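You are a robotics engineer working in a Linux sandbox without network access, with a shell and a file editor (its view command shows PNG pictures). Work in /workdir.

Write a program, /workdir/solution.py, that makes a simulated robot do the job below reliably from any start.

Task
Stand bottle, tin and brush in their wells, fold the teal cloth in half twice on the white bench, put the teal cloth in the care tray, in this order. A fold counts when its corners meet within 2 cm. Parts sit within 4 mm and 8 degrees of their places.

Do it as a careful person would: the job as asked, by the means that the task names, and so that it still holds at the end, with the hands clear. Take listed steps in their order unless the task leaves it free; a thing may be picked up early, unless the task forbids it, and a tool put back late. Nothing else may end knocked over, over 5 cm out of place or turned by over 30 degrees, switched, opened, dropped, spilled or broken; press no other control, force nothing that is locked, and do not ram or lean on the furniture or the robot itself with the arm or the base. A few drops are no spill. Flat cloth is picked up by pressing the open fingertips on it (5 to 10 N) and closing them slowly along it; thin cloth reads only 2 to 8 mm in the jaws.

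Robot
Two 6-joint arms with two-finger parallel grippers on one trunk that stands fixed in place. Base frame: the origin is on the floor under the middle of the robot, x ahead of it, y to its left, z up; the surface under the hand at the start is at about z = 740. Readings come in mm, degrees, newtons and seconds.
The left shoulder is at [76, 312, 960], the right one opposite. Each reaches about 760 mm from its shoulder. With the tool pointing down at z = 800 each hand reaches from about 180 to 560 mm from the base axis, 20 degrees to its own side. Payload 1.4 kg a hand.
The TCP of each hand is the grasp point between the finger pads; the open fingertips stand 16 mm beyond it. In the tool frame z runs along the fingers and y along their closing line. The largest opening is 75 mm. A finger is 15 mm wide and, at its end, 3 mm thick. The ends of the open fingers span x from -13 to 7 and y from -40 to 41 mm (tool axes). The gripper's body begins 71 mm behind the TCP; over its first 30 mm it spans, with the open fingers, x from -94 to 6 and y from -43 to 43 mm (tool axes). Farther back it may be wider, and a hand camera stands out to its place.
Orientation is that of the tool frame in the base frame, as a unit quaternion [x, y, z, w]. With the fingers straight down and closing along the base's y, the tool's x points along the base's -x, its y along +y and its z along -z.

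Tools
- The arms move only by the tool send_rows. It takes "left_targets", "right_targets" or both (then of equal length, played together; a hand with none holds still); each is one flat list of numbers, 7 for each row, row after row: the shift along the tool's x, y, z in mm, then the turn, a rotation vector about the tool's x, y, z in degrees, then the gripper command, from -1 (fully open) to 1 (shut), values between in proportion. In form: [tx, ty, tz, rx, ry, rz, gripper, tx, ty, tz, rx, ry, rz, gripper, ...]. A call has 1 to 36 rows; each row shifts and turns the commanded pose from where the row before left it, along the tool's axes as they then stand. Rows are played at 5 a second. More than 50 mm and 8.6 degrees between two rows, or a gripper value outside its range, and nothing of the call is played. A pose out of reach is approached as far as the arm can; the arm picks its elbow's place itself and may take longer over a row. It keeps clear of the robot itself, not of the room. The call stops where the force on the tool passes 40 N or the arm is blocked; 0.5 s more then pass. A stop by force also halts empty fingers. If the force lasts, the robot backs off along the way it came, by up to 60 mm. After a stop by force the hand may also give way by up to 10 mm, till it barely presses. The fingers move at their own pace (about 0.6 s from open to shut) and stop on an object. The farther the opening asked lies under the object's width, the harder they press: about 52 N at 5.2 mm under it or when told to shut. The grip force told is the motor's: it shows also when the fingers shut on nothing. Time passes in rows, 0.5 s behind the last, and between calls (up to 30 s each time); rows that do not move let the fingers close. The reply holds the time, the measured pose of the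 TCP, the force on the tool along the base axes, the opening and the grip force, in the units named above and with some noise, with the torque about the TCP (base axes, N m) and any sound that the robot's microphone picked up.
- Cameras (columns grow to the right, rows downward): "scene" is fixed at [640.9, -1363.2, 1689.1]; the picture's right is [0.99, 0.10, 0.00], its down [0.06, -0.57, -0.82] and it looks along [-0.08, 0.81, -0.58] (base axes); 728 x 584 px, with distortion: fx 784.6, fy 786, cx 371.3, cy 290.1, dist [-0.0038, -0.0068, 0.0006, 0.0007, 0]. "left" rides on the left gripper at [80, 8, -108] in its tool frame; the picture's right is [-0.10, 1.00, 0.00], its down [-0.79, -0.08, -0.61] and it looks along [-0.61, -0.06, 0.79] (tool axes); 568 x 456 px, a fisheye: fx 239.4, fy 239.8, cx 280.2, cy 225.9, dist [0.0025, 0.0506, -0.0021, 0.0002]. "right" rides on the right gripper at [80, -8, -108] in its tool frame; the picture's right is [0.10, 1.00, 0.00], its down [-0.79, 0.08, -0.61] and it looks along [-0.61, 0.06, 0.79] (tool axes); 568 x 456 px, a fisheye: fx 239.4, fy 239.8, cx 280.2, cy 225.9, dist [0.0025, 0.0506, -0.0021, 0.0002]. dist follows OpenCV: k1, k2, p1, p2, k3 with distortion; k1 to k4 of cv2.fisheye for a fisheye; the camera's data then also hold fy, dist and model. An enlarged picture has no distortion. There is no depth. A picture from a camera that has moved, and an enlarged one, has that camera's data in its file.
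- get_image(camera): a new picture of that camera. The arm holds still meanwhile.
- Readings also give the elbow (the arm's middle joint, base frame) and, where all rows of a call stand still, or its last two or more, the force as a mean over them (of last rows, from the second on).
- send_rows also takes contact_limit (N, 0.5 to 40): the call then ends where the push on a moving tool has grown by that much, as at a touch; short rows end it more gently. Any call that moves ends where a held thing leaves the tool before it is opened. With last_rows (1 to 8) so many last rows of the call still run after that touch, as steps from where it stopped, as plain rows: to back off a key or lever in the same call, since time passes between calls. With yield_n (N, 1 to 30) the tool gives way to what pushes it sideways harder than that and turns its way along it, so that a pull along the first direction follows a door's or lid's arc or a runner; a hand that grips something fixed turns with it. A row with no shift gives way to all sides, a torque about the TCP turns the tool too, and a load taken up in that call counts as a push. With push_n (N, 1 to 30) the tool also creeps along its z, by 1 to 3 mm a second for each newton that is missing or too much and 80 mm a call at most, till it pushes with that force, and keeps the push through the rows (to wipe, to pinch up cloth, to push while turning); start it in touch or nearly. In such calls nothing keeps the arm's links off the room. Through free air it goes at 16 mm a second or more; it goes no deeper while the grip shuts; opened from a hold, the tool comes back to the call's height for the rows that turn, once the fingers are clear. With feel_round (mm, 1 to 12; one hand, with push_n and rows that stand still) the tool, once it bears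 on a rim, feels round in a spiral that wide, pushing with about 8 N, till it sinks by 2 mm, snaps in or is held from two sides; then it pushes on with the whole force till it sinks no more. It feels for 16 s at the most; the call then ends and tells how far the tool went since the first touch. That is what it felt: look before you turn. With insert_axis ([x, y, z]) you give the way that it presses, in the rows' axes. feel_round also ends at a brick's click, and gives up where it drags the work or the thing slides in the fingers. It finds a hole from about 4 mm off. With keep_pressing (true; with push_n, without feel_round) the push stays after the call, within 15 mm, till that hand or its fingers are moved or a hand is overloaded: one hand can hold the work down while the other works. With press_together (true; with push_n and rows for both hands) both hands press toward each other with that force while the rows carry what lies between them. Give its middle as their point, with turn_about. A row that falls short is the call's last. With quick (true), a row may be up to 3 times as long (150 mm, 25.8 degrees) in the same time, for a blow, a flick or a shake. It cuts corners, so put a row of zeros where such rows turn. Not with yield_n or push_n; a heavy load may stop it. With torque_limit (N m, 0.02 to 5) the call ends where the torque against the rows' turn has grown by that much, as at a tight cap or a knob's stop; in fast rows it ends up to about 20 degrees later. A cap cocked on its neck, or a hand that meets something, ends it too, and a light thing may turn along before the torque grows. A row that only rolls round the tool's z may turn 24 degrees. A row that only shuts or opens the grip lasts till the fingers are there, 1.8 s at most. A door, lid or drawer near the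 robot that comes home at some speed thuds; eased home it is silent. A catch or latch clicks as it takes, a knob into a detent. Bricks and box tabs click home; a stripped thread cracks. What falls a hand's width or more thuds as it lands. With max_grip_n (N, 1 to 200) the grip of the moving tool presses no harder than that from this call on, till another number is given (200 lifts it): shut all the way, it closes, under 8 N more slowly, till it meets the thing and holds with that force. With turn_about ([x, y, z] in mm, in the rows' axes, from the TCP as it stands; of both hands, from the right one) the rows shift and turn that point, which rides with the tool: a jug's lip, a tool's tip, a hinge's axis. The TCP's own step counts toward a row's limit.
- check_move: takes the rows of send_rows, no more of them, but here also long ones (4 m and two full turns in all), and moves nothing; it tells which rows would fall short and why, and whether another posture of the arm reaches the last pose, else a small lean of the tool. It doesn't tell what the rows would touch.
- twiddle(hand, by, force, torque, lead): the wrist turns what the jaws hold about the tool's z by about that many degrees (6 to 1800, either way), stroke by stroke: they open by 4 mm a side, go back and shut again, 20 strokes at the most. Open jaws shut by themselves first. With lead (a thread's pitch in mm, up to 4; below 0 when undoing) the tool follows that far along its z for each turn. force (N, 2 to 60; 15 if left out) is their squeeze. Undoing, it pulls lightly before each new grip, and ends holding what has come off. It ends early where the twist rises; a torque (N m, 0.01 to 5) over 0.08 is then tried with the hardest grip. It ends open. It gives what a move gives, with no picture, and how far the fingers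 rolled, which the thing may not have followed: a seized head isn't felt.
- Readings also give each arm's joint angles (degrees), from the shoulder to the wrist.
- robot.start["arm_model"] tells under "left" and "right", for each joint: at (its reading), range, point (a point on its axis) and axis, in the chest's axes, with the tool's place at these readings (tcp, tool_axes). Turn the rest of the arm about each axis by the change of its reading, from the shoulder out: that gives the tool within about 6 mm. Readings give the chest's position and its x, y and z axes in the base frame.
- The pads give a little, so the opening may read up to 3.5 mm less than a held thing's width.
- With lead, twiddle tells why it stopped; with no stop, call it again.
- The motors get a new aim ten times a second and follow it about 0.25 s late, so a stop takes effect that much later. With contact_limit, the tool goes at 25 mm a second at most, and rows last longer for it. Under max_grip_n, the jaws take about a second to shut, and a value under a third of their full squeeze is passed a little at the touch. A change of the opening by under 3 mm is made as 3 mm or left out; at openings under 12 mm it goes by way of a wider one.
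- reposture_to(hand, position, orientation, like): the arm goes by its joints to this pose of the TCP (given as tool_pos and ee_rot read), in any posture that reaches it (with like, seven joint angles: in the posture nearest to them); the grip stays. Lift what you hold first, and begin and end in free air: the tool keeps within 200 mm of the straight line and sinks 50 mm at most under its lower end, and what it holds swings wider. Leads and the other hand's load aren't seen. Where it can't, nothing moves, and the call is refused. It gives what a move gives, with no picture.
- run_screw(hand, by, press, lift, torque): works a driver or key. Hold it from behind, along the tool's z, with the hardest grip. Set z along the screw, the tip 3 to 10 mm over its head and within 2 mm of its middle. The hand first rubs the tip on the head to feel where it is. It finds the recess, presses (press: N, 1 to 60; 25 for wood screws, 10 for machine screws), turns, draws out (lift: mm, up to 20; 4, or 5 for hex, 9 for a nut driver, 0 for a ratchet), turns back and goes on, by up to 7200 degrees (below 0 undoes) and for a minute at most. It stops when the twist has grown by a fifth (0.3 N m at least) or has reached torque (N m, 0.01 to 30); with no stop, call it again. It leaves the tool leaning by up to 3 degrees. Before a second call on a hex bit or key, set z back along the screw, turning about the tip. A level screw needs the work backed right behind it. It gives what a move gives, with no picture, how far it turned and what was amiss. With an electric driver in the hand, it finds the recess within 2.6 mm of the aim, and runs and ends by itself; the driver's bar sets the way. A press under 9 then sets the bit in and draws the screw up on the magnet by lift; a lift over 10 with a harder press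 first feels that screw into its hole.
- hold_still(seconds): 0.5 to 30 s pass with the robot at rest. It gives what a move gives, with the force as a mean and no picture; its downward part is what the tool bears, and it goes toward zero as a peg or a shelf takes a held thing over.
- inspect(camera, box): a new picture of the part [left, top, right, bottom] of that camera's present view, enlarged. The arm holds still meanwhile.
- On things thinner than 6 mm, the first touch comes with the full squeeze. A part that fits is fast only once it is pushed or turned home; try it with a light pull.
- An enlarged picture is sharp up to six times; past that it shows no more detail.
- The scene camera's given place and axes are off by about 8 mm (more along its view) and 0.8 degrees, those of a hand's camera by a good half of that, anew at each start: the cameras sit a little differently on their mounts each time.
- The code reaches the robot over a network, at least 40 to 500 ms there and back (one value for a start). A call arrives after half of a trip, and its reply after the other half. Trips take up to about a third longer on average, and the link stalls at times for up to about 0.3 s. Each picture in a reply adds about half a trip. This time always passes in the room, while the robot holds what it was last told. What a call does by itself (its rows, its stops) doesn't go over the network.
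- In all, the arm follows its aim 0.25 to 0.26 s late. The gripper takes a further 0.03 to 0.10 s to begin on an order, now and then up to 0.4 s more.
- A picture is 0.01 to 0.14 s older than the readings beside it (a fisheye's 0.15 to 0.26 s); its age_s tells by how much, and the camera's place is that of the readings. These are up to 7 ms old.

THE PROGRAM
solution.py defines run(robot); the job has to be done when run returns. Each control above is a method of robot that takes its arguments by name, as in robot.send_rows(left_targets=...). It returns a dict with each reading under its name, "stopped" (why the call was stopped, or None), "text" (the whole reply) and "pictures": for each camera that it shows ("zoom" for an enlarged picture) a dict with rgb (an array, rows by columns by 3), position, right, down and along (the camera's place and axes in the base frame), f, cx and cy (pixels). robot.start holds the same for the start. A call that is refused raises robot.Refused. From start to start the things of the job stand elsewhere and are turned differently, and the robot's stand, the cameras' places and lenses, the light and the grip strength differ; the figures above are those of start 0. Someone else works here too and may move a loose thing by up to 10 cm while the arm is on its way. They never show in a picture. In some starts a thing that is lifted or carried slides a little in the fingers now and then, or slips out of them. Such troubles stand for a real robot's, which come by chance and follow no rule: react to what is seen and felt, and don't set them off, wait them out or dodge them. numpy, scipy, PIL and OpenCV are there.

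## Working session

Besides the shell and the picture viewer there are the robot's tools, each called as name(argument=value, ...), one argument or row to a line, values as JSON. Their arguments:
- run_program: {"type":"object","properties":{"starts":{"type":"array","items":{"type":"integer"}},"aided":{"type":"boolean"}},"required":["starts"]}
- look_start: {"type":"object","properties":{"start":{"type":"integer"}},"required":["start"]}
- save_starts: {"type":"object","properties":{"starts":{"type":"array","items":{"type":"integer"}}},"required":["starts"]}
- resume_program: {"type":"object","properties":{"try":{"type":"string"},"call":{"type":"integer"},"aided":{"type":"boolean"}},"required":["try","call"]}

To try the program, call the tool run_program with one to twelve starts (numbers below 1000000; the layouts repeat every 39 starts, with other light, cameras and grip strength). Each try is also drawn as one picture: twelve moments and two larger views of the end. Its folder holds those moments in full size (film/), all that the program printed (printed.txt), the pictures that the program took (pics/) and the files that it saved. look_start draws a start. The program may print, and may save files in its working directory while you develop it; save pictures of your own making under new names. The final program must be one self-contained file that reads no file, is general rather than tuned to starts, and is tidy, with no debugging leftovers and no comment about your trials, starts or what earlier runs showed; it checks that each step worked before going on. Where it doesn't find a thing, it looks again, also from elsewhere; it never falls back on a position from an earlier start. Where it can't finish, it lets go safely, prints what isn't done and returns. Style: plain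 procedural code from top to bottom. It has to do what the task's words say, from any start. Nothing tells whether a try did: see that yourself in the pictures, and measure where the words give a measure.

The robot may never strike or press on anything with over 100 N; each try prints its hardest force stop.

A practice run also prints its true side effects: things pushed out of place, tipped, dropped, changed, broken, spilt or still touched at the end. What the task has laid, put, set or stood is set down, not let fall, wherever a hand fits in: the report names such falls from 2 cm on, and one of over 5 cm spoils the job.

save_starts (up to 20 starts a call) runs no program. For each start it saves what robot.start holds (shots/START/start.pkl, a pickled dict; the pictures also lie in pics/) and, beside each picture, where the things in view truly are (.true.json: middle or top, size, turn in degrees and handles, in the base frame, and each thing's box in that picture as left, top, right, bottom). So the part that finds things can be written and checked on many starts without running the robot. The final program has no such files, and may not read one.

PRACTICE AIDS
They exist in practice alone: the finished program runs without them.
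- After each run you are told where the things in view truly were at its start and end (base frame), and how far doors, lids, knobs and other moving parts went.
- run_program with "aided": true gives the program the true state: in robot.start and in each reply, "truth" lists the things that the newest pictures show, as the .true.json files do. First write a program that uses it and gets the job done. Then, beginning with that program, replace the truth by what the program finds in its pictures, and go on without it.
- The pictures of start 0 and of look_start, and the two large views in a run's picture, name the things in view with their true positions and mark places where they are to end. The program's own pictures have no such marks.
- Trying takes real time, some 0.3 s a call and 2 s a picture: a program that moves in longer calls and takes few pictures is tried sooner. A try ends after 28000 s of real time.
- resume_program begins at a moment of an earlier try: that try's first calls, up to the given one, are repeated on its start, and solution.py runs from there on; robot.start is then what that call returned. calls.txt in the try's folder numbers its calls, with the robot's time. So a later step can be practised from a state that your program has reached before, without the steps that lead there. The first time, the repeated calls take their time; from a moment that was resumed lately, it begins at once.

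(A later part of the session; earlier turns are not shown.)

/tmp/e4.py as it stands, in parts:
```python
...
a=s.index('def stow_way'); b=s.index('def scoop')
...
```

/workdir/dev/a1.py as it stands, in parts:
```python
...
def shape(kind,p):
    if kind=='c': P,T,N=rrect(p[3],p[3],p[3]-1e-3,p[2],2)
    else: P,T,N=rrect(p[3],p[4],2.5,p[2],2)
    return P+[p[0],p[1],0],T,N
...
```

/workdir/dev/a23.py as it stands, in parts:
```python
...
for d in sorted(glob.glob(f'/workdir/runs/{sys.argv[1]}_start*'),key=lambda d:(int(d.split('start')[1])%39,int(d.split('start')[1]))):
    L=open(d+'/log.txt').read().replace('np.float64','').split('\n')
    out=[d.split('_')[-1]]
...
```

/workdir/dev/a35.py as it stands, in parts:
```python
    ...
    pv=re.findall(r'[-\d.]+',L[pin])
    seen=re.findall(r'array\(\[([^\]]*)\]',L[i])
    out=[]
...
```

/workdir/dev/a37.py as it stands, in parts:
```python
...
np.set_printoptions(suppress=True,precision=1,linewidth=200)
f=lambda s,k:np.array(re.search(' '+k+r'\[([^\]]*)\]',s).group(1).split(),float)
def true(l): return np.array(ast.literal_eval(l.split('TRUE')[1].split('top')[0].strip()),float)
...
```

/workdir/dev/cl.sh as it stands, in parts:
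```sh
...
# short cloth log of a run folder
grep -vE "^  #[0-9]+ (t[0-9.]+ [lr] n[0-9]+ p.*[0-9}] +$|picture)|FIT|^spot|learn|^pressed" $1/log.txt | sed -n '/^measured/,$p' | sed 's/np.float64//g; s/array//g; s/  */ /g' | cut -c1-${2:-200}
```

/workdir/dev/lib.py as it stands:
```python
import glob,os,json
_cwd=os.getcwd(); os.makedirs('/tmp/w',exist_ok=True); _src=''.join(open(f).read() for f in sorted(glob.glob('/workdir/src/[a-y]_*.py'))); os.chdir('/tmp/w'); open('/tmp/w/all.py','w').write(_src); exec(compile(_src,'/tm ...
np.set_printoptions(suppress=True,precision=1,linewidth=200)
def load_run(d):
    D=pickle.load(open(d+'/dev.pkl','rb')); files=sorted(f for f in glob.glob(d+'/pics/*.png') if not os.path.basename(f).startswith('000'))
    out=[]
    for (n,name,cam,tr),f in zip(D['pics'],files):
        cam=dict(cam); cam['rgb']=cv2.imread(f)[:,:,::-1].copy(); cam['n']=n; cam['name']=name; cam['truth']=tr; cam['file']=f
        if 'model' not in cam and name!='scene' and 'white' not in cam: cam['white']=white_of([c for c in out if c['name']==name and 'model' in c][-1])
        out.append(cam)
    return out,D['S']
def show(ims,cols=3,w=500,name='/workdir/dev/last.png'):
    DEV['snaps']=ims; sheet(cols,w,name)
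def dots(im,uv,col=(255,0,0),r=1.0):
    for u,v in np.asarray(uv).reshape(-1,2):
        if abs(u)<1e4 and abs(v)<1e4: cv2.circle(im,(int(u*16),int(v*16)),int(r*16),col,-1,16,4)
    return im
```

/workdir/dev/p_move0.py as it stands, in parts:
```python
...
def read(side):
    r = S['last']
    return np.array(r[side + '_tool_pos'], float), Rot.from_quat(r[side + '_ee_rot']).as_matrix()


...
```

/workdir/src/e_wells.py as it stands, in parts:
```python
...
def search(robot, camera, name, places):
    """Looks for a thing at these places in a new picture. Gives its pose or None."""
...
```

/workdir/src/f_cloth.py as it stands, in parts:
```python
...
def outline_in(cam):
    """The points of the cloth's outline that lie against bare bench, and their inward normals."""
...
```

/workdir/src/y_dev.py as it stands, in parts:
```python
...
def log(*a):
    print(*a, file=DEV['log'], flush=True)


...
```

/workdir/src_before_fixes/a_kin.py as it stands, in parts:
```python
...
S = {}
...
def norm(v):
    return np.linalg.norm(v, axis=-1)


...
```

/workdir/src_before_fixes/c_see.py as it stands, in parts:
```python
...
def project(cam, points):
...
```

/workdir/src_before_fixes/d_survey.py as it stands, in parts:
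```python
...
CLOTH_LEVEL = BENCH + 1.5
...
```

```bash
cd /workdir && python3 dev/a23.py 048 | tr -d '\n' | sed 's/start/\nstart/g' | sed 's/  */ /g' | cut -c1-480
```

```text
start9 PAR 5 P(2.9,6.6,2.0),(2.9,14.8,2.1) T34/29 F1 c0-c3[-1,0,11] c1-c2[-3,12,15] A97.2 P(4.6,14.9,3.4) L82/3.2 F2 [[3,2],[-21,55],[-21,15]] max 59 R156 p 0 0 P(2.7,18.9,2.0) END [[3,2],[-23,55],[-21,14]] max 60 INTRAY [-113.6 336.8] [ 60.8 566.7] 2 END [[3,2],[-23,55],[-21,14]] max 60 INTRAY [-113.6 337.1] [ 60.8 566.2] 2 F2 [[3,2],[-23,55],[-21,14]] max 60
start48 PAR 5 P(2.7,13.5,2.0),(2.7,10.6,1.9) T34/29 F1 c0-c3[-2,2,12] c1-c2[-3,16,17] A103.6 P(2.9,54.1,2.9) L88/2.9 F2 [[3,4],[-27,-7],[-10,4]] max 32 R0 p 0 0 P(4.5,8.1,3.2) END [[5,1],[-21,-8],[-11,-6]] max 32 INTRAY [-87. -97.3] [88.7 96.2] -6
start87 PAR 0 P(2.7,12.5,1.9),(2.7,13.7,2.0) T34/29 F1 c0-c3[-5,-2,15] c1-c2[-3,13,16] A102.5 P(11.1,53.7,10.9) P(11.1,53.5,10.9) P(6.0,19.3,4.5) L89/4.5 F2 [[4,0],[-5,10],[1,-2]] max 17 R0 p 0 0 P(3.3,54.1,3.3) END [[4,-1],[0,3],[4,-7]] max 13 INTRAY [-92.4 -94.8] [79.4 98.5] -5
start22 PAR 5 P(2.0,59.6,2.1),(2.0,59.3,2.1) T33/29 F1 c0-c3[-3,2,10] c1-c2[-3,17,17] A101.1 P(2.7,60.0,2.8) L67/2.8 F2 [[0,3],[3,5],[-4,4]] max 13 R0 p 0 0 END [[0,3],[3,5],[-4,4]] max 13 INTRAY [-51.6 351.4] [130.6 542.6] 2 END [[0,3],[3,5],[-4,4]] max 13 INTRAY [-51.6 351.5] [130.6 542.6] 1 F2 [[0,3],[3,5],[-4,4]] max 13 R0 p 0 0 P(3.7,24.2,2.9) END [[1,1],[6,-4],[-2,-6]] max 12 INTRAY [-87. -95.1] [ 88.7 101.5] -7
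start61 PAR 5 P(3.0,8.3,2.1),(2.6,13.3,1.9) T37/29 F1 c0-c3[-6,2,13] c1-c2[-4,13,15] A102.4 P(3.2,16.7,2.4) L90/2.4 F2 [[-1,4],[-11,7],[-10,4]] max 19 R0 p 0 0 P(3.4,54.3,3.4) END [[0,3],[-7,3],[-7,1]] max 15 INTRAY [-102.9 -93.6] [78.9 88.6] -4
start100 PAR 0 P(2.6,15.4,1.9),(2.6,6.8,1.8) T37/32 F1 c0-c3[-3,-1,11] c1-c2[-10,7,14] A91.4 P(4.1,59.9,4.3) L90/4.3 F2 [[0,-1],[-19,3],[-6,-4]] max 27 R982 F2 [[0,-1],[-19,3],[-6,-4]] max 27 R0 p 0 0 P(3.3,60.1,3.4) END [[1,-2],[-7,1],[-4,0]] max 9 INTRAY [-96.1 -95. ] [ 81.1 104.9] -6
start31 PAR 5 P(2.9,9.9,2.1),(2.9,8.7,2.0) T34/29 F1 c0-c3[-8,3,16] c1-c2[-1,14,15] A105.5 P(2.9,14.3,2.1) L67/2.1 F2 [[1,5],[6,-7],[0,-22]] max 28 R369 F2 [[1,5],[7,-7],[2,-23]] max 29 R0 p 0 0 P(3.2,15.8,2.4) END [[0,5],[8,-6],[4,-25]] max 30 INTRAY [-67.1 323.6] [117.8 502.2] 4 END [[0,5],[8,-6],[4,-25]] max 30 INTRAY [-67.2 323.6] [117.8 502.2] 4 F2 [[0,5],[8,-6],[4,-25]] max 30 R0 p 0 0 P(3.2,54.0,3.2) END [[1,4],[10,-9],[14,-35]] max 41 INTRAY [ -86.9 -104.2] [89.2 81.3
start70 PAR 5 P(2.8,7.7,2.0),(2.8,12.3,2.0) T34/29 F1 c0-c3[-3,0,14] c1-c2[-8,9,17] A102.1 P(10.8,51.3,10.4) P(11.0,54.5,10.9) P(4.4,53.5,4.3) L91/4.1 F2 [[4,1],[-3,10],[2,0]] max 20 R1410 F2 [[4,1],[-3,10],[2,0]] max 19 R0 p 0 0 END [[4,1],[-3,10],[2,0]] max 19 INTRAY [-65.7 333.6] [114.4 527.3] 0 END [[4,1],[-3,10],[2,0]] max 19 INTRAY [-65.7 333.6] [114.3 527.3] 0 F2 [[4,1],[-3,10],[2,0]] max 19 R0 p 0 0 END [[4,1],[-3,10],[2,0]] max 19 INTRAY [-65.7 333.7] [114.4 527.2] 0
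start109 PAR 0 P(3.1,7.7,2.2),(3.1,7.0,2.2) T34/29 F1 c0-c3[-4,-2,15] c1-c2[-7,7,16] A101.7 P(10.6,51.9,10.3) P(4.6,54.3,4.5) L86/4.2 F2 [[5,-1],[-6,7],[-3,-2]] max 19 R74 p 0 0 END [[5,-1],[-6,7],[-3,-2]] max 19 INTRAY [-48.2 321.3] [126.7 518.3] -3 END [[5,-1],[-6,7],[-3,-2]] max 19 INTRAY [-48.1 321.4] [126.7 518.3] -3 F2 [[5,-1],[-6,7],[-3,-2]] max 19 R77 p 0 0 END [[5,-1],[-6,7],[-3,-2]] max 19 INTRAY [-48.2 321.3] [126.6 518.4] -3 END [[5,-1],[-6,7],[-3,-2]] max 19 INTR
start35 PAR 5 P(3.6,9.0,2.5),(3.3,7.9,2.3) T34/27 F1 c0-c3[-4,1,14] c1-c2[0,15,16] A107.8 P(9.6,51.1,9.2) P(8.7,46.4,8.0) P(8.1,47.7,7.6) F1 c0-c3[-4,3,14] c1-c2[7,5,10] A105.7 P(3.9,14.3,2.8) L77/2.6 F2 [[2,4],[15,0],[5,-4]] max 17 R0 p 0 0 P(3.3,52.9,3.2) END [[3,2],[14,-5],[4,-10]] max 18 INTRAY [-95.8 -87.9] [ 88.4 101.4] -5
start74 PAR 5 P(2.7,11.7,1.9),(2.7,5.5,1.9) T34/29 F1 c0-c3[-7,1,15] c1-c2[-6,10,16] A99.0 P(3.5,11.8,2.5) L93/2.2 F2 [[0,5],[-34,-3],[-10,19]] max 37
start113 PAR 0 P(2.9,6.9,2.0),(2.8,10.4,2.0) T33/27 F1 c0-c3[4,-3,11] c1-c2[-6,6,15] A99.5 P(6.4,25.8,5.0) L97/4.7 F2 [[7,-1],[7,-5],[6,-10]] max 15 R0 p 0 0 P(4.5,17.5,3.4) END [[8,-2],[8,-8],[6,-12]] max 16 INTRAY [-92.3 -95.6] [ 89.1 111.3] -3
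```

```bash
cd /workdir && for s in 22 70 109 9 74 31; do echo == $s; grep -hE "^(hover|edge|STOW|RUFF|measured|PINCH|LIFT)|TEXT|stopped" runs/048_start$s/log.txt | sed -n '/^LIFT/,$p' | sed 's/np.float64//g; s/  */ /g' | cut -c1-130 | head -14; done
```

```text
== 22
LIFT 67 2.8
measured 1 [[313, 271], [318, 108], [486, 113], [478, 284]] [163. 168.4 170.9 165.7]
RUFFLES 0
STOW pitch 0 0.0 [402.8 111. 741.5]
hover right 123 [ 6.9 22.7]
measured 1 [[313, 271], [318, 108], [487, 113], [478, 284]] [163. 168.5 170.9 165.7]
RUFFLES 0
STOW pitch 0 0.0 [402.8 111. 741.5]
hover right 105 [ 6.5 15.9]
edge [ 0.1 -2.4 0. ]
PINCH [(3.7, 24.2, 2.9)] [(29.6)]
== 70
LIFT 91 4.1
measured 1 [[302, 336], [308, 163], [480, 171], [465, 344]] [173.2 171.8 173.4 163.2]
RUFFLES 1410
measured 1 [[307, 367], [307, 171], [480, 171], [465, 345]] [195.5 172.2 174.7 159.9]
RUFFLES 0
STOW pitch 0 0.0 [394.1 171.5 741.5]
hover right 47 [16. 23.1]
measured 1 [[307, 367], [307, 172], [480, 171], [465, 345]] [195.3 172.4 174.6 159.9]
RUFFLES 0
STOW pitch 0 0.0 [394.2 171.6 741.5]
hover right 43 [17.2 23.7]
measured 1 [[307, 367], [307, 171], [480, 171], [465, 345]] [195.7 172.2 174.7 159.9]
RUFFLES 0
STOW pitch 0 0.0 [394.1 171.4 741.5]
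== 109
LIFT 86 4.2
measured 1 [[313, 342], [304, 153], [478, 145], [461, 319]] [189. 175. 175.3 149.4]
RUFFLES 74
STOW pitch 0 0.0 [391.6 149.4 741.5]
hover right 44 [20. 27.5]
measured 1 [[313, 342], [304, 153], [478, 145], [461, 319]] [188.9 175. 175.2 149.7]
RUFFLES 77
STOW pitch 0 0.0 [391.6 149.4 741.5]
hover right 40 [20.1 27.4]
measured 1 [[313, 342], [304, 153], [479, 145], [461, 319]] [188.9 175.1 175.3 149.3]
RUFFLES 61
STOW pitch 0 0.0 [391.6 149.4 741.5]
hover right 43 [20.3 27.3]
measured 1 [[313, 342], [304, 153], [478, 145], [461, 319]] [188.9 175.1 175.3 149.4]
== 9
LIFT 82 3.2
measured 1 [[302, 347], [308, 168], [480, 175], [449, 380]] [179.3 171.6 207. 150.6]
RUFFLES 156
STOW pitch 0 0.0 [394.7 172. 741.5]
hover right 34 [ 3.8 20.3]
edge [ 0.2 -1.6 0. ]
PINCH [(2.7, 18.9, 2.0)] [(27.1)]
measured 2 [[299, 396], [307, 172], [477, 178], [448, 380]] [223.7 170.3 204.2 149.7]
== 74
LIFT 93 2.2
measured 1 [[301, 332], [303, 195], [480, 184], [457, 338]] [136.9 177.8 155.2 156.7]
== 31
LIFT 67 2.1
measured 1 [[296, 315], [311, 135], [484, 147], [465, 321]] [180.4 173.2 175. 168.8]
RUFFLES 369
measured 1 [[296, 314], [312, 135], [483, 147], [471, 322]] [179.4 172. 175. 174.7]
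RUFFLES 0
STOW pitch 0 0.0 [397.9 141.7 741.5]
hover right 130 [ 5.8 16.7]
edge [ 0.2 -2.2 0. ]
PINCH [(3.2, 15.8, 2.4)] [(27.3)]
measured 1 [[296, 313], [313, 137], [482, 147], [465, 321]] [176.6 169.4 175.2 169. ]
RUFFLES 0
STOW pitch 0 0.0 [398.4 142.5 741.5]
hover right 135 [ 4.5 19.2]
edge [ 0.1 -1.1 0. ]
```

```bash
cd /workdir && cat > dev/a42.py <<'EOF'
exec(open('/workdir/dev/lib.py').read())
import sys,re,ast
ims=[]
for s in sys.argv[2:]:
    d=f'runs/{sys.argv[1]}_start{s}'
    L=open(d+'/log.txt').read().split('\n')
    i=next(k for k,l in enumerate(L) if l.startswith('STOW'))
    j=next(k for k in range(i,len(L)) if L[k].startswith('hover'))
    m=[k for k in range(i) if L[k].startswith('measured')][-1]
    cs=np.array(ast.literal_eval(re.search(r'\[\[.*\]\]',L[m]).group(0)),float); cs=np.c_[cs,np.full(4,CLOTH_LEVEL)]
    P,S0=load_run(d); S.update(S0); S['things']={}
    for n in (int(L[m-1].split('#')[1].split()[0]),int(L[j-1].split('#')[1].split()[0])):
        c=[c for c in P if c['n']==n][0]; im=c['rgb'].copy()
        pts=outline_in(c)[0]; dots(im,project(c,pts),(255,255,0),1); dots(im,project(c,np.concatenate([np.linspace(cs[k],cs[k-1],20) for k in range(4)])),(255,0,0),1.2); ims.append(im)
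show(ims,4,450)
EOF
python3 dev/a42.py 048 22 70 109 113
```

```text
(no output)
```

View /workdir/dev/last.png

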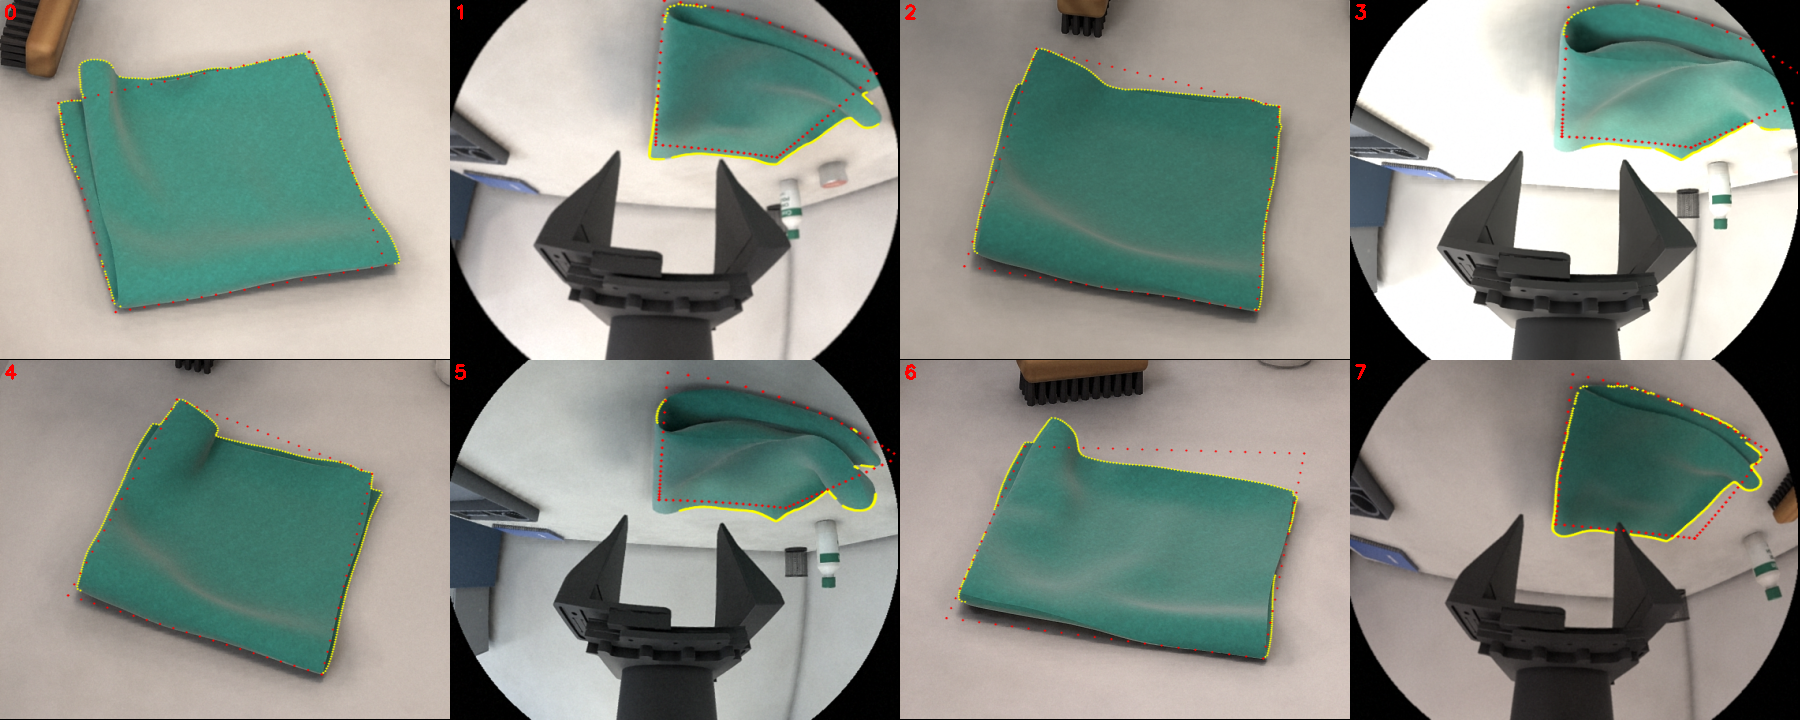

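```bash
cd /workdir && cat dev/a34.py; for r in 043 044 045 046 047; do echo == $r; grep -h "^VAR" runs/${r}_start*/solution.py | sort -u | cut -c1-250; python3 dev/a34.py $r 2>&1 | cut -c1-420; done
```

```text
import glob,sys
T={}
for d in sorted(glob.glob(f'/workdir/runs/{sys.argv[1]}_start*')):
    for l in open(d+'/log.txt'):
        if l.startswith('TRIAL') and 'none' not in l:
            a=l.split()[1:]
            T.setdefault(a[1],[]).append((a[0],f"{'RLrl'[int(a[0])]}{d.split('start')[1]}: w{a[2]} g{float(a[3]):.0f} pl{a[4]}>{a[9]} go{a[5]} t{a[6]} c{a[7]},{a[8]} off{a[10:]}"))
for v in sorted(T):
    print(v); [print('   ',x[1]) for x in sorted(T[v],key=lambda x:'0213'.index(x[0]))]
== 043
VAR = (46,2.5,-8,45,36,13,18)
== 044
VAR = [[(95,120,17),(55,65,17),(25,20,27),(15,-5,33)]]
== 045
VAR = [[(95,120,17),(55,65,17),(25,20,27),(15,-5,33)]]
== 046
VAR = [[(95,120,17),(55,65,17),(25,20,27),(15,-5,33)]]
== 047
VAR = [(46,10,1.5,10,0,0),(44,10,0.7,5,0,8),(44,10,0,0,0,14),(52,10,0,0,0,14)]
0
    R109: w4.1 g11 pl2.9>2.1 go15 t-1.9 c15,54 off['14']
    R74: w4.3 g11 pl3.1>2.8 go16 t-2.3 c31,42 off['14']
    R9: w2.7 g54 pl2.7>2.7 go14 t-1.8 c24,62 off['15']
    r31: w2.9 g54 pl2.8>2.9 go15 t-1.9 c51,56 off['13']
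    r61: w2.6 g14 pl1.9>1.9 go15 t-1.5 c55,52 off['44']
    r87: w6.3 g29 pl5.1>3.0 go15 t-1.3 c64,63 off['14']
    l113: w8.8 g30 pl7.1>5.7 go25 t0.8 c78,59 off['-12']
    l48: w3.8 g17 pl2.8>1.9 go23 t1.0 c2,0 off['16']
1
    R113: w8.4 g28 pl6.8>2.8 go7 t-3.6 c30,46 off['10']
    R22: w3.7 g12 pl2.7>2.4 go10 t-2.6 c46,76 off['13']
    R48: w7.8 g27 pl6.2>6.0 go8 t-2.8 c22,64 off['13']
    r100: w4.1 g17 pl3.0>3.0 go1 t-4.6 c43,37 off['5']
    r35: w2.7 g6 pl1.9>1.7 go5 t-3.5 c-22,1 off['-27']
    r70: w4.0 g54 pl3.9>3.9 go0 t-4.6 c55,40 off['6']
    L109: w4.3 g12 pl3.1>2.4 go10 t-2.5 c20,0 off['-3']
    L74: w4.3 g8 pl3.0>1.2 go12 t-2.3 c0,0 off['-2']
    L9: w3.6 g15 pl2.6>1.9 go12 t-1.8 c15,2 off['-1']
    l31: w4.0 g12 pl2.9>2.6 go11 t-2.2 c75,39 off['-1']
    l61: w3.7 g21 pl2.8>2.5 go12 t-1.1 c42,44 off['-5']
    l87: w3.3 g15 pl2.4>2.4 go11 t-2.1 c1,0 off['-5']
2
    R31: w3.6 g13 pl2.6>2.3 go9 t-2.7 c43,79 off['14']
    R61: w2.6 g12 pl1.9>1.9 go6 t-3.8 c-6,0 off['12']
    R87: w3.3 g19 pl2.5>2.5 go10 t-3.0 c47,84 off['14']
    r109: w3.6 g12 pl2.6>2.0 go12 t-2.4 c-6,0 off['16']
    r74: w3.1 g8 pl2.2>1.6 go11 t-1.9 c-8,1 off['7']
    r9: w4.2 g20 pl3.2>1.9 go10 t-2.3 c-9,0 off['18']
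    L113: w4.2 g13 pl3.0>2.0 go11 t-2.3 c-2,0 off['0']
    L48: w2.5 g8 pl1.8>1.7 go9 t-2.0 c-5,0 off['-2']
3
    R100: w4.1 g16 pl3.0>3.0 go4 t-5.1 c29,35 off['12']
    R35: w3.0 g53 pl2.9>2.6 go14 t-2.6 c53,30 off['14']
    R70: w9.8 g52 pl9.5>9.4 go11 t-3.2 c32,18 off['10']
    r113: w2.1 g53 pl2.1>2.1 go10 t-4.2 c6,0 off['12']
    r22: w3.4 g60 pl3.5>3.5 go7 t-3.8 c63,21 off['4']
    r48: w3.6 g14 pl2.6>2.5 go11 t-3.1 c60,43 off['16']
    L31: w2.5 g13 pl1.8>1.8 go10 t-2.1 c-4,0 off['-3']
    L61: w1.9 g60 pl2.0>2.0 go11 t-2.6 c-3,0 off['-1']
    L87: w2.4 g12 pl1.7>1.7 go11 t-2.4 c-3,0 off['-3']
    l109: w4.1 g7 pl2.9>2.4 go11 t-2.4 c71,39 off['-6']
    l74: w4.7 g11 pl3.4>2.3 go12 t-1.8 c33,0 off['-8']
    l9: w3.6 g7 pl2.5>2.2 go13 t-1.6 c10,0 off['-8']
```

```bash
cd /workdir && for r in 036 039 040 041 042; do echo == $r; grep -h "^VAR" runs/${r}_start*/solution.py | sort -u | cut -c1-250; python3 dev/a34.py $r 2>&1 | cut -c1-120 | head -60; done; cat > dev/a43.py <<'EOF'
import sys,glob,re,ast,numpy as np
rows=[]
for d in sorted(sum([glob.glob(f'/workdir/runs/{r}_start*') for r in sys.argv[1:]],[])):
    L=open(d+'/log.txt').read().replace('np.float64','').split('\n')
    i=next((k for k,l in enumerate(L) if l.startswith('near the end')),None)
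    if i is None: continue
    j=next((k for k in range(i,len(L)) if L[k].startswith('measured')),None)
    p=next((k for k in range(i,len(L)) if L[k].startswith('PINCH')),None)
    if p is None: continue
    c=np.array(ast.literal_eval(L[j+1].split('TRUE')[1].split('top')[0].strip()))
    pr=[l for l in L[j:p] if l.startswith('pressed')][-1]
    rows.append(((c[1]-c[2])[1],d.split('/')[-1].replace('start',''),(c[1]-c[2]).tolist(),L[p][6:],re.sub(r'array| +','',pr[8:])))
for r in sorted(rows): print(*r)
EOF
python3 dev/a43.py 035 038 048
```

```text
== 036
Traceback (most recent call last):
  File "/workdir/dev/a34.py", line 7, in <module>
    T.setdefault(a[1],[]).append((a[0],f"{'RLrl'[int(a[0])]}{d.split('start')[1]}: w{a[2]} g{float(a[3]):.0f} pl{a[4]}>{
                                                                                             ~~~~~^^^^^^
ValueError: could not convert string to float: '15)'
== 039
VAR = (82,46,10,1.5,10,0)
== 040
VAR = [(46,10,1.5,10,0),(46,10,1.5,10,3),(46,16,1.0,10,0),(46,10,2.5,-8,0),(58,10,1.5,10,0),(38,10,1.5,10,0)]
0
    R70: w4.8 g54 pl4.7>4.6 go15 t-2.1 c16,49 off[]
    R9: w4.8 g54 pl4.7>4.3 go14 t-2.1 c26,49 off[]
    r48: w4.0 g10 pl2.8>2.4 go16 t-1.4 c19,45 off[]
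    L100: w3.7 g18 pl2.8>2.4 go24 t0.6 c53,2 off[]
    L35: w4.2 g12 pl3.0>2.5 go25 t1.0 c43,4 off[]
    l22: w4.1 g12 pl2.9>2.6 go21 t-0.2 c53,66 off[]
1
    R22: w4.8 g60 pl5.0>4.6 go15 t0.8 c29,51 off[]
    R74: w4.3 g53 pl4.2>4.2 go14 t1.3 c29,47 off[]
    r113: w3.9 g15 pl2.9>2.3 go15 t1.0 c16,45 off[]
    r61: w3.8 g60 pl4.0>3.5 go12 t0.3 c35,44 off[]
    L109: w4.8 g11 pl3.4>2.6 go25 t4.2 c22,41 off[]
    L48: w4.0 g12 pl2.9>2.7 go24 t3.8 c34,55 off[]
    l31: w8.3 g48 pl7.8>7.7 go25 t4.0 c48,14 off[]
    l87: w2.7 g54 pl2.7>2.7 go21 t3.7 c65,80 off[]
2
    R31: w6.1 g24 pl4.7>4.6 go17 t-2.1 c22,44 off[]
    R87: w3.9 g54 pl3.8>3.9 go15 t-2.4 c21,59 off[]
    r70: w9.6 g50 pl9.2>7.6 go14 t-2.6 c-4,0 off[]
    r9: w11.2 g54 pl11.0>11.0 go14 t-2.8 c-5,0 off[]
    L113: w2.8 g52 pl2.7>2.7 go22 t-0.8 c34,44 off[]
    L61: w4.3 g60 pl4.5>4.4 go21 t-0.4 c34,58 off[]
    l100: w4.1 g14 pl3.0>2.3 go21 t-0.1 c12,47 off[]
    l35: w3.6 g9 pl2.5>2.1 go23 t0.0 c45,68 off[]
3
    R100: w4.4 g61 pl4.6>4.6 go8 t0.8 c20,43 off[]
    R35: w4.8 g52 pl4.7>4.4 go9 t1.7 c23,34 off[]
    r22: w10.5 g56 pl10.6>10.5 go8 t1.3 c-8,0 off[]
    r74: w6.2 g21 pl4.7>3.8 go7 t1.2 c25,44 off[]
    L9: w3.2 g54 pl3.1>3.2 go12 t3.0 c24,35 off[]
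    l109: w4.6 g12 pl3.3>3.0 go13 t2.9 c25,46 off[]
    l48: w3.4 g54 pl3.4>3.4 go10 t2.4 c23,44 off[]
4
    R109: w8.2 g39 pl7.1>4.2 go15 t-3.1 c22,29 off[]
    R48: w11.5 g54 pl11.3>10.2 go17 t-2.8 c-5,0 off[]
    r31: w7.6 g20 pl5.7>3.8 go17 t-4.0 c36,40 off[]
    r87: w7.5 g45 pl6.8>3.2 go14 t-3.6 c28,46 off[]
    L22: w7.5 g31 pl6.2>2.6 go26 t-0.1 c65,78 off[]
    L74: w8.6 g50 pl8.2>3.0 go29 t0.2 c46,62 off[]
    l113: w4.7 g10 pl3.3>2.7 go31 t0.2 c52,64 off[]
    l61: w4.3 g12 pl3.1>2.6 go28 t0.1 c80,55 off[]
5
    R113: w3.0 g7 pl2.1>1.9 go11 t-1.9 c2,13 off[]
    R61: w3.4 g17 pl2.5>2.1 go4 t-3.5 c1,32 off[]
    r100: w3.0 g18 pl2.2>2.2 go12 t-2.4 c26,71 off[]
    r35: w3.6 g18 pl2.7>2.4 go11 t-1.4 c7,0 off[]
    L31: w3.6 g10 pl2.6>2.6 go21 t0.7 c42,4 off[]
    L87: w2.4 g12 pl1.7>1.7 go20 t0.8 c2,0 off[]
    l9: w3.1 g16 pl2.3>2.3 go20 t0.7 c24,0 off[]
== 041
VAR = [('right',2,3,(14,4)),('left',3,3,(4,8)),('right',2,6,(-8,0))]
== 042
VAR = (46,2.5,-8,45,36,13,18)
2 038_15 [-7, 2, 14] [(4.3, 58.6, 4.4)] [(31.3)] [(([2.7,-0.9,0.5]),([0.1,0.1,-0.3]))]
4 035_29 [-6, 4, 16] [(6.0, 27.3, 4.8)] [(29.8)] [(([1.8,0.8,2.3]),([-0.,-0.,0.4]))]
4 035_36 [-4, 4, 15] [(5.8, 35.5, 4.9)] [(28.8)] [(([-0.6,-1.1,-0.1]),([0.2,-0.1,-0.3]))]
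4 038_11 [-10, 4, 17] [(6.1, 25.5, 4.8)] [(32.3)] [(([0.1,-0.1,0.9]),([-0.1,-0.3,0.2]))]
4 038_14 [-6, 4, 15] [(4.8, 51.7, 4.6)] [(31.9)] [(([0.3,-1.6,-0.1]),([-0.1,-0.1,-0.1]))]
4 038_19 [-10, 4, 16] [(4.5, 59.7, 4.7)] [(30.5)] [(([0.5,-0.8,2.1]),([0.2,-0.,0.1]))]
4 038_38 [-10, 4, 16] [(4.6, 54.9, 4.6)] [(29.5)] [(([0.5,-1.1,-0.]),([0.1,-0.,0.]))]
5 035_1 [-6, 5, 15] [(6.2, 24.3, 4.8)] [(29.5)] [(([0.6,-1.3,2.4]),([0.1,-0.2,0.1]))]
5 035_18 [-4, 5, 14] [(6.1, 28.6, 4.9)] [(28.2)] [(([0.7,-0.5,-0.2]),([-0.2,-0.1,0.1]))]
5 035_7 [-6, 5, 14] [(4.5, 59.7, 4.7)] [(26.6)] [(([1.5,-0.7,0.9]),([-0.1,0.1,0.1]))]
5 038_7 [-7, 5, 14] [(4.5, 59.8, 4.7)] [(28.5)] [(([2.6,-1.4,0.6]),([0.1,-0.3,-0.]))]
6 035_16 [-6, 6, 16] [(4.7, 57.3, 4.8)] [(27.4)] [(([1.5,0.4,2.2]),([0.2,-0.1,0.4]))]
6 035_38 [-5, 6, 14] [(6.3, 26.7, 5.0)] [(28.8)] [(([-0.6,-0.7,0.]),([0.1,0.1,0.1]))]
6 038_1 [-8, 6, 14] [(5.5, 33.2, 4.6)] [(32.4)] [(([-0.2,-1.4,1.2]),([-0.,0.2,-0.1]))]
6 048_113 [-6, 6, 15] [(6.4, 25.8, 5.0)] [(32.5)] [(([1.,-0.6,2.7]),([0.1,-0.7,-0.4]))]
7 035_5 [-6, 7, 15] [(6.4, 26.5, 5.1)] [(27.1)] [(([0.7,-0.7,-1.4]),([0.1,-0.1,-0.1]))]
7 038_24 [-6, 7, 14] [(5.0, 50.3, 4.8)] [(33.1)] [(([1.1,0.2,-1.1]),([-0.,-0.2,-0.1]))]
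7 048_100 [-10, 7, 14] [(4.1, 59.9, 4.3)] [(30.9)] [(([1.2,-0.3,2.9]),([0.2,-0.3,-0.1]))]
7 048_109 [-7, 7, 16] [(10.6, 51.9, 10.3)] [(31.9)] [(([1.,-0.2,4.5]),([-0.1,-0.4,0.1]))]
8 035_6 [-5, 8, 16] [(6.0, 29.2, 4.8)] [(29.1)] [(([-0.3,-0.2,0.1]),([0.3,-0.1,0.]))]
8 038_26 [-19, 8, 6] [(4.7, 57.3, 4.8)] [(26.5)] [(([8.,-3.6,-1.4]),([0.5,-0.8,-0.3]))]
9 048_70 [-8, 9, 17] [(10.8, 51.3, 10.4)] [(32.2)] [(([1.,-0.6,3.5]),([0.1,-0.1,-0.2]))]
10 035_24 [-4, 10, 16] [(3.5, 15.5, 2.6)] [(30.2)] [(([0.6,-0.7,-1.4]),([0.3,-0.1,0.1]))]
10 048_74 [-6, 10, 16] [(3.5, 11.8, 2.5)] [(32.3)] [(([0.8,-0.8,3.7]),([0.3,-0.4,-0.1]))]
12 038_32 [-2, 12, 16] [(3.5, 6.2, 2.4)] [(35.5)] [(([-0.,-0.5,0.7]),([0.2,-0.6,-0.4]))]
12 048_9 [-3, 12, 15] [(4.6, 14.9, 3.4)] [(33.5)] [(([1.,-0.8,2.2]),([0.2,-0.2,-0.2]))]
13 048_61 [-4, 13, 15] [(3.2, 16.7, 2.4)] [(31.3)] [(([2.2,-0.4,3.8]),([0.3,-0.5,-0.3]))]
13 048_87 [-3, 13, 16] [(11.1, 53.7, 10.9)] [(32.3)] [(([0.3,0.3,1.8]),([-0.1,-0.1,0.]))]
14 035_26 [0, 14, 2] [(4.7, 57.9, 4.8)] [(28.9)] [(([-0.,2.5,-2.1]),([-0.3,0.3,0.3]))]
14 048_31 [-1, 14, 15] [(2.9, 14.3, 2.1)] [(32.8)] [(([1.2,0.,4.1]),([0.2,-0.2,0.]))]
15 048_35 [0, 15, 16] [(9.6, 51.1, 9.2)] [(32.2)] [(([0.2,-0.5,3.9]),([-0.2,-0.1,0.2]))]
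16 048_48 [-3, 16, 17] [(2.9, 54.1, 2.9)] [(33.2)] [(([1.,0.8,1.6]),([-0.,0.,-0.2]))]
17 048_22 [-3, 17, 17] [(2.7, 60.0, 2.8)] [(32.2)] [(([0.2,-0.5,3.1]),([0.2,-0.2,-0.1]))]
```

```bash
cd /workdir && cat > dev/a44.py <<'EOF'
import glob,re,sys,ast,numpy as np
np.set_printoptions(suppress=True,precision=1,linewidth=200)
f=lambda s,k:np.array(re.search(' '+k+r'\[([^\]]*)\]',s).group(1).split(),float)
arrs=lambda s:[np.array(a.split(','),float) for a in re.findall(r'array\(\[([^\]]*)\]',s)]
def true(l): return np.array(ast.literal_eval(l.split('TRUE')[1].split('top')[0].strip()),float)
R=[]
for d in sorted(sum([glob.glob(f'/workdir/runs/{r}_start*') for r in sys.argv[1:]],[])):
    L=open(d+'/log.txt').read().replace('np.float64','').split('\n')
    i=next((k for k,l in enumerate(L) if l.startswith('near the end')),None)
    if i is None: continue
    bias=next((float(l.split()[1]) for l in L if l.startswith('PAR') and int(d.split('/')[-1][:3])>=48),0)
    j=next(k for k in range(i,len(L)) if L[k].startswith('measured'))
    e=true(L[j+1]); c=true(L[i+1]); far=arrs(L[i])
    r=next(k for k in range(i,len(L)) if L[k].startswith('release')); rel=arrs(L[r])
    pk=[k for k in range(i) if L[k].startswith('pressed')]
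    if len(pk)>1: continue
    pr=arrs(L[pk[-1]]); pin=[k for k in range(i) if L[k].startswith('PINCH')][-1]
    p0=[f([l for l in L[pk[-1]-4:pk[-1]] if f' {s} n' in l][-1],'p') for s in 'lr']; p1=[f([l for l in L[pin-4:pin] if f' {s} n' in l][-1],'p') for s in 'lr']
    m=[k for k in range(pk[0]) if L[k].startswith('measured')][-1]; t0=true(L[m+1]); lf=(t0[0]-t0[1])/np.linalg.norm(t0[0]-t0[1])
    left=e[3]-e[2]; left/=np.linalg.norm(left)
    out=[(e[0]-e[3])@left-bias,(e[1]-e[2])@left-bias, pr[0]@lf, pr[2]@lf, (p1[0]-p0[0])@lf,(p1[1]-p0[1])@lf, (rel[0]-far[0])@left+10-bias,(rel[1]-far[1])@left-10-bias, np.linalg.norm(far[0]-far[1])-343, np.linalg.norm(e[3]-e[2])-343,(e[3]-c[3])@left,(e[2]-c[2])@left]
    R.append(out); print(d.split('/')[-1].replace('start',''),np.array(out))
R=np.array(R); print(R.mean(0),R.std(0))
for o in (0,1): print(np.round([np.corrcoef(R[:,o],R[:,k])[0,1] for k in range(R.shape[1])],2).tolist())
for o,ks in ((0,[2,4,6]),(1,[3,5,7]),(0,[2,3,4,5,6,7,8]),(1,[2,3,4,5,6,7,8])):
    X=np.c_[np.ones(len(R)),R[:,ks]]; w=np.linalg.lstsq(X,R[:,o],rcond=None)[0]; print(o,ks,np.round(w,2).tolist(),(R[:,o]-X@w).std().round(2))
EOF
python3 dev/a44.py 035 037 038 048
```

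```text
035_1 [-3.2  5.3 -0.2 -0.6  0.8  1.1  0.4 -0.9  2.   0.5 -1.  -0.4]
035_16 [-5.3  6.3  0.9 -0.   0.8  0.6  2.  -0.   0.3  1.3  0.1 -0.2]
035_18 [-3.2  5.2 -0.2 -0.8 -0.8  1.8 -0.6  1.8  4.3  1.5  0.1 -0.4]
035_24 [-0.8 10.2 -0.3  1.6  0.6  1.  -1.5  7.7  4.8  0.4  0.   0.6]
035_29 [-4.2  4.3  0.3  0.4  0.4  1.3  0.7 -0.4  1.   0.5  0.2  0.6]
035_36 [-2.2  4.2 -0.2  0.5  2.2  0.7 -0.5  2.   0.7 -0.5 -2.9 -2. ]
035_38 [-3.2  6.3  0.5  0.  -0.3  0.5  1.6  0.3  2.1  1.6  0.1 -1.5]
035_5 [-1.3  7.3  0.7 -0.3  1.6  2.2  0.8  0.9  1.3  0.6 -2.  -2.3]
035_6 [-0.8  8.3 -1.1  0.5  0.3  0.9 -0.3  1.8  2.1  0.5 -0.9 -0.3]
035_7 [-3.1  5.2  0.6 -0.4 -0.9  1.5 -0.8  0.6  3.4  1.1 -2.  -2.1]
037_100 [-2.1  9.3  1.1 -0.5  1.3  1.1  0.9  0.4  2.9  1.2 -1.  -1.1]
037_109 [-2.9 10.2 -0.1  0.5  1.   2.  -0.6  4.3  2.9  1.1  0.  -0.1]
037_113 [-3.1  8.3  0.1 -0.5  1.3  0.3 -0.2  2.8  4.2  0.3 -1.  -0.2]
037_22 [-3.2  8.2  0.3  1.2  2.4  1.9 -0.3  1.7  1.8  1.3  0.  -1.1]
037_31 [-2.   8.2  0.9  0.4  1.4  1.3 -0.5 -0.2  2.3  2.2 -2.  -3. ]
037_35 [-5.1  6.2  0.2  1.   1.6 -0.4 -1.1  2.9  4.   1.2  0.  -0.1]
037_48 [-4.  10.1  0.5  1.3  1.5  1.2 -1.4  7.4  2.8  1.1  0.   0. ]
037_61 [-3.9  7.4  0.5  0.6  1.   0.3 -0.4  1.   2.7  1.4  0.  -0.2]
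037_70 [-3.   6.4  0.6  0.8  0.9  1.2  0.4  1.4  1.9  0.5  0.1 -0.4]
037_74 [-4.   5.2  1.1  1.   0.3  0.6 -1.5  3.3  3.9  0.2 -1.  -0.1]
037_87 [-2.  11.2  0.2 -0.3  0.7  1.  -0.1  7.   2.4  1.2  0.  -0. ]
037_9 [-4.2  4.2  0.7  2.4  0.3  1.5 -0.1  1.2  2.8  0.2 -1.  -0.1]
038_1 [-4.   6.  -0.   0.5  0.6  0.3 -0.9  0.3  2.8  2.  -2.  -2. ]
038_11 [-3.9  4.5  1.6  1.7 -0.3  1.1 -2.   2.9  3.   1.4  0.  -1.2]
038_14 [-3.1  4.3  0.2  0.2  1.3  1.7  0.8 -0.1  4.5  0.3  0.  -0.2]
038_15 [-4.1  2.1  0.6  2.2  1.6  1.   0.  -1.1  1.6  0.1 -3.  -2.9]
038_19 [-6.   4.4  1.   2.6 -0.3  1.1 -2.4  1.9  3.1  1.2  0.  -1.1]
038_24 [-3.   7.  -0.2  0.4  1.1  1.9 -1.2  3.8  4.1  1.  -0.  -1. ]
038_26 [-10.    9.5  -0.    0.4   0.4   3.8  -2.5  10.6   3.6   0.1   0.    0.8]
038_32 [-0.  12.   0.5 -0.6  1.8  2.1  0.9  7.   2.5  1.  -1.  -1. ]
038_38 [-4.   4.5  0.8  1.3 -0.3  0.2 -0.3  0.3  2.   0.5  0.1 -0.4]
038_7 [-4.1  5.3  0.7  0.6 -0.   0.7  0.1  0.7  2.8  1.2  0.  -1.2]
048_100 [-0.9  7.2  0.2 -0.   1.5  1.   0.2  0.1  2.1  0.1 -3.  -1.9]
048_109 [-1.9  7.1 -0.3  1.1  1.1  1.9 -1.4  3.8  2.4  0.1 -1.  -1. ]
048_113 [-3.3  6.4  0.2 -0.   0.9  0.5 -0.4  1.7  4.4 -0.1  0.3  0.4]
048_22 [-3.  12.   0.7  0.3  2.7  1.6  0.2  7.1  1.7  1.   0.  -1.1]
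048_31 [-1.7  9.   0.3  0.4  1.5  1.5 -0.   6.7  2.5  1.3  0.  -0.3]
048_35 [-3.9 10.  -0.3  0.4  1.5 -0.1 -2.   8.4  4.5  1.   0.  -1. ]
048_48 [-3.  11.   1.1  2.   1.5  1.   0.2  5.8  1.2  1.   0.   0. ]
048_61 [-2.8  8.1  0.3  0.3  1.6  0.6 -0.6 -0.5  3.2  1.1  0.  -1.1]
048_70 [-4.9  4.4 -0.   2.2  1.3  1.1  0.3  1.7  2.  -2.6  1.   4.6]
048_74 [-4.   5.   0.4  0.2  0.6  0.3 -2.4  0.5  3.4  1.  -1.  -1. ]
048_87 [-1.8 13.1  0.3 -0.4  1.1  1.3  0.1  6.9  2.4  1.2  0.  -0.1]
048_9 [-5.   7.1 -0.1  2.1  1.3  1.   0.1  4.5  2.4  0.1  1.   1.8]
[-3.3  7.2  0.3  0.6  0.9  1.1 -0.4  2.7  2.7  0.8 -0.5 -0.6] [1.6 2.5 0.5 0.9 0.8 0.7 1.  2.9 1.1 0.8 1.  1.2]
[1.0, 0.33, -0.15, -0.35, 0.26, -0.07, 0.35, -0.06, -0.09, 0.12, -0.33, -0.32]
[0.33, 1.0, -0.12, -0.3, 0.4, 0.24, 0.04, 0.73, 0.05, 0.3, 0.22, 0.08]
0 [2, 4, 6] [-3.24, -0.55, 0.35, 0.53] 1.47
1 [3, 5, 7] [6.22, -0.99, -0.17, 0.66] 1.51
0 [2, 3, 4, 5, 6, 7, 8] [-3.1, -0.34, -0.47, 0.43, -0.22, 0.43, 0.0, 0.08] 1.41
1 [2, 3, 4, 5, 6, 7, 8] [5.8, 0.39, -0.91, 0.64, -0.22, 0.39, 0.7, -0.1] 1.29
```

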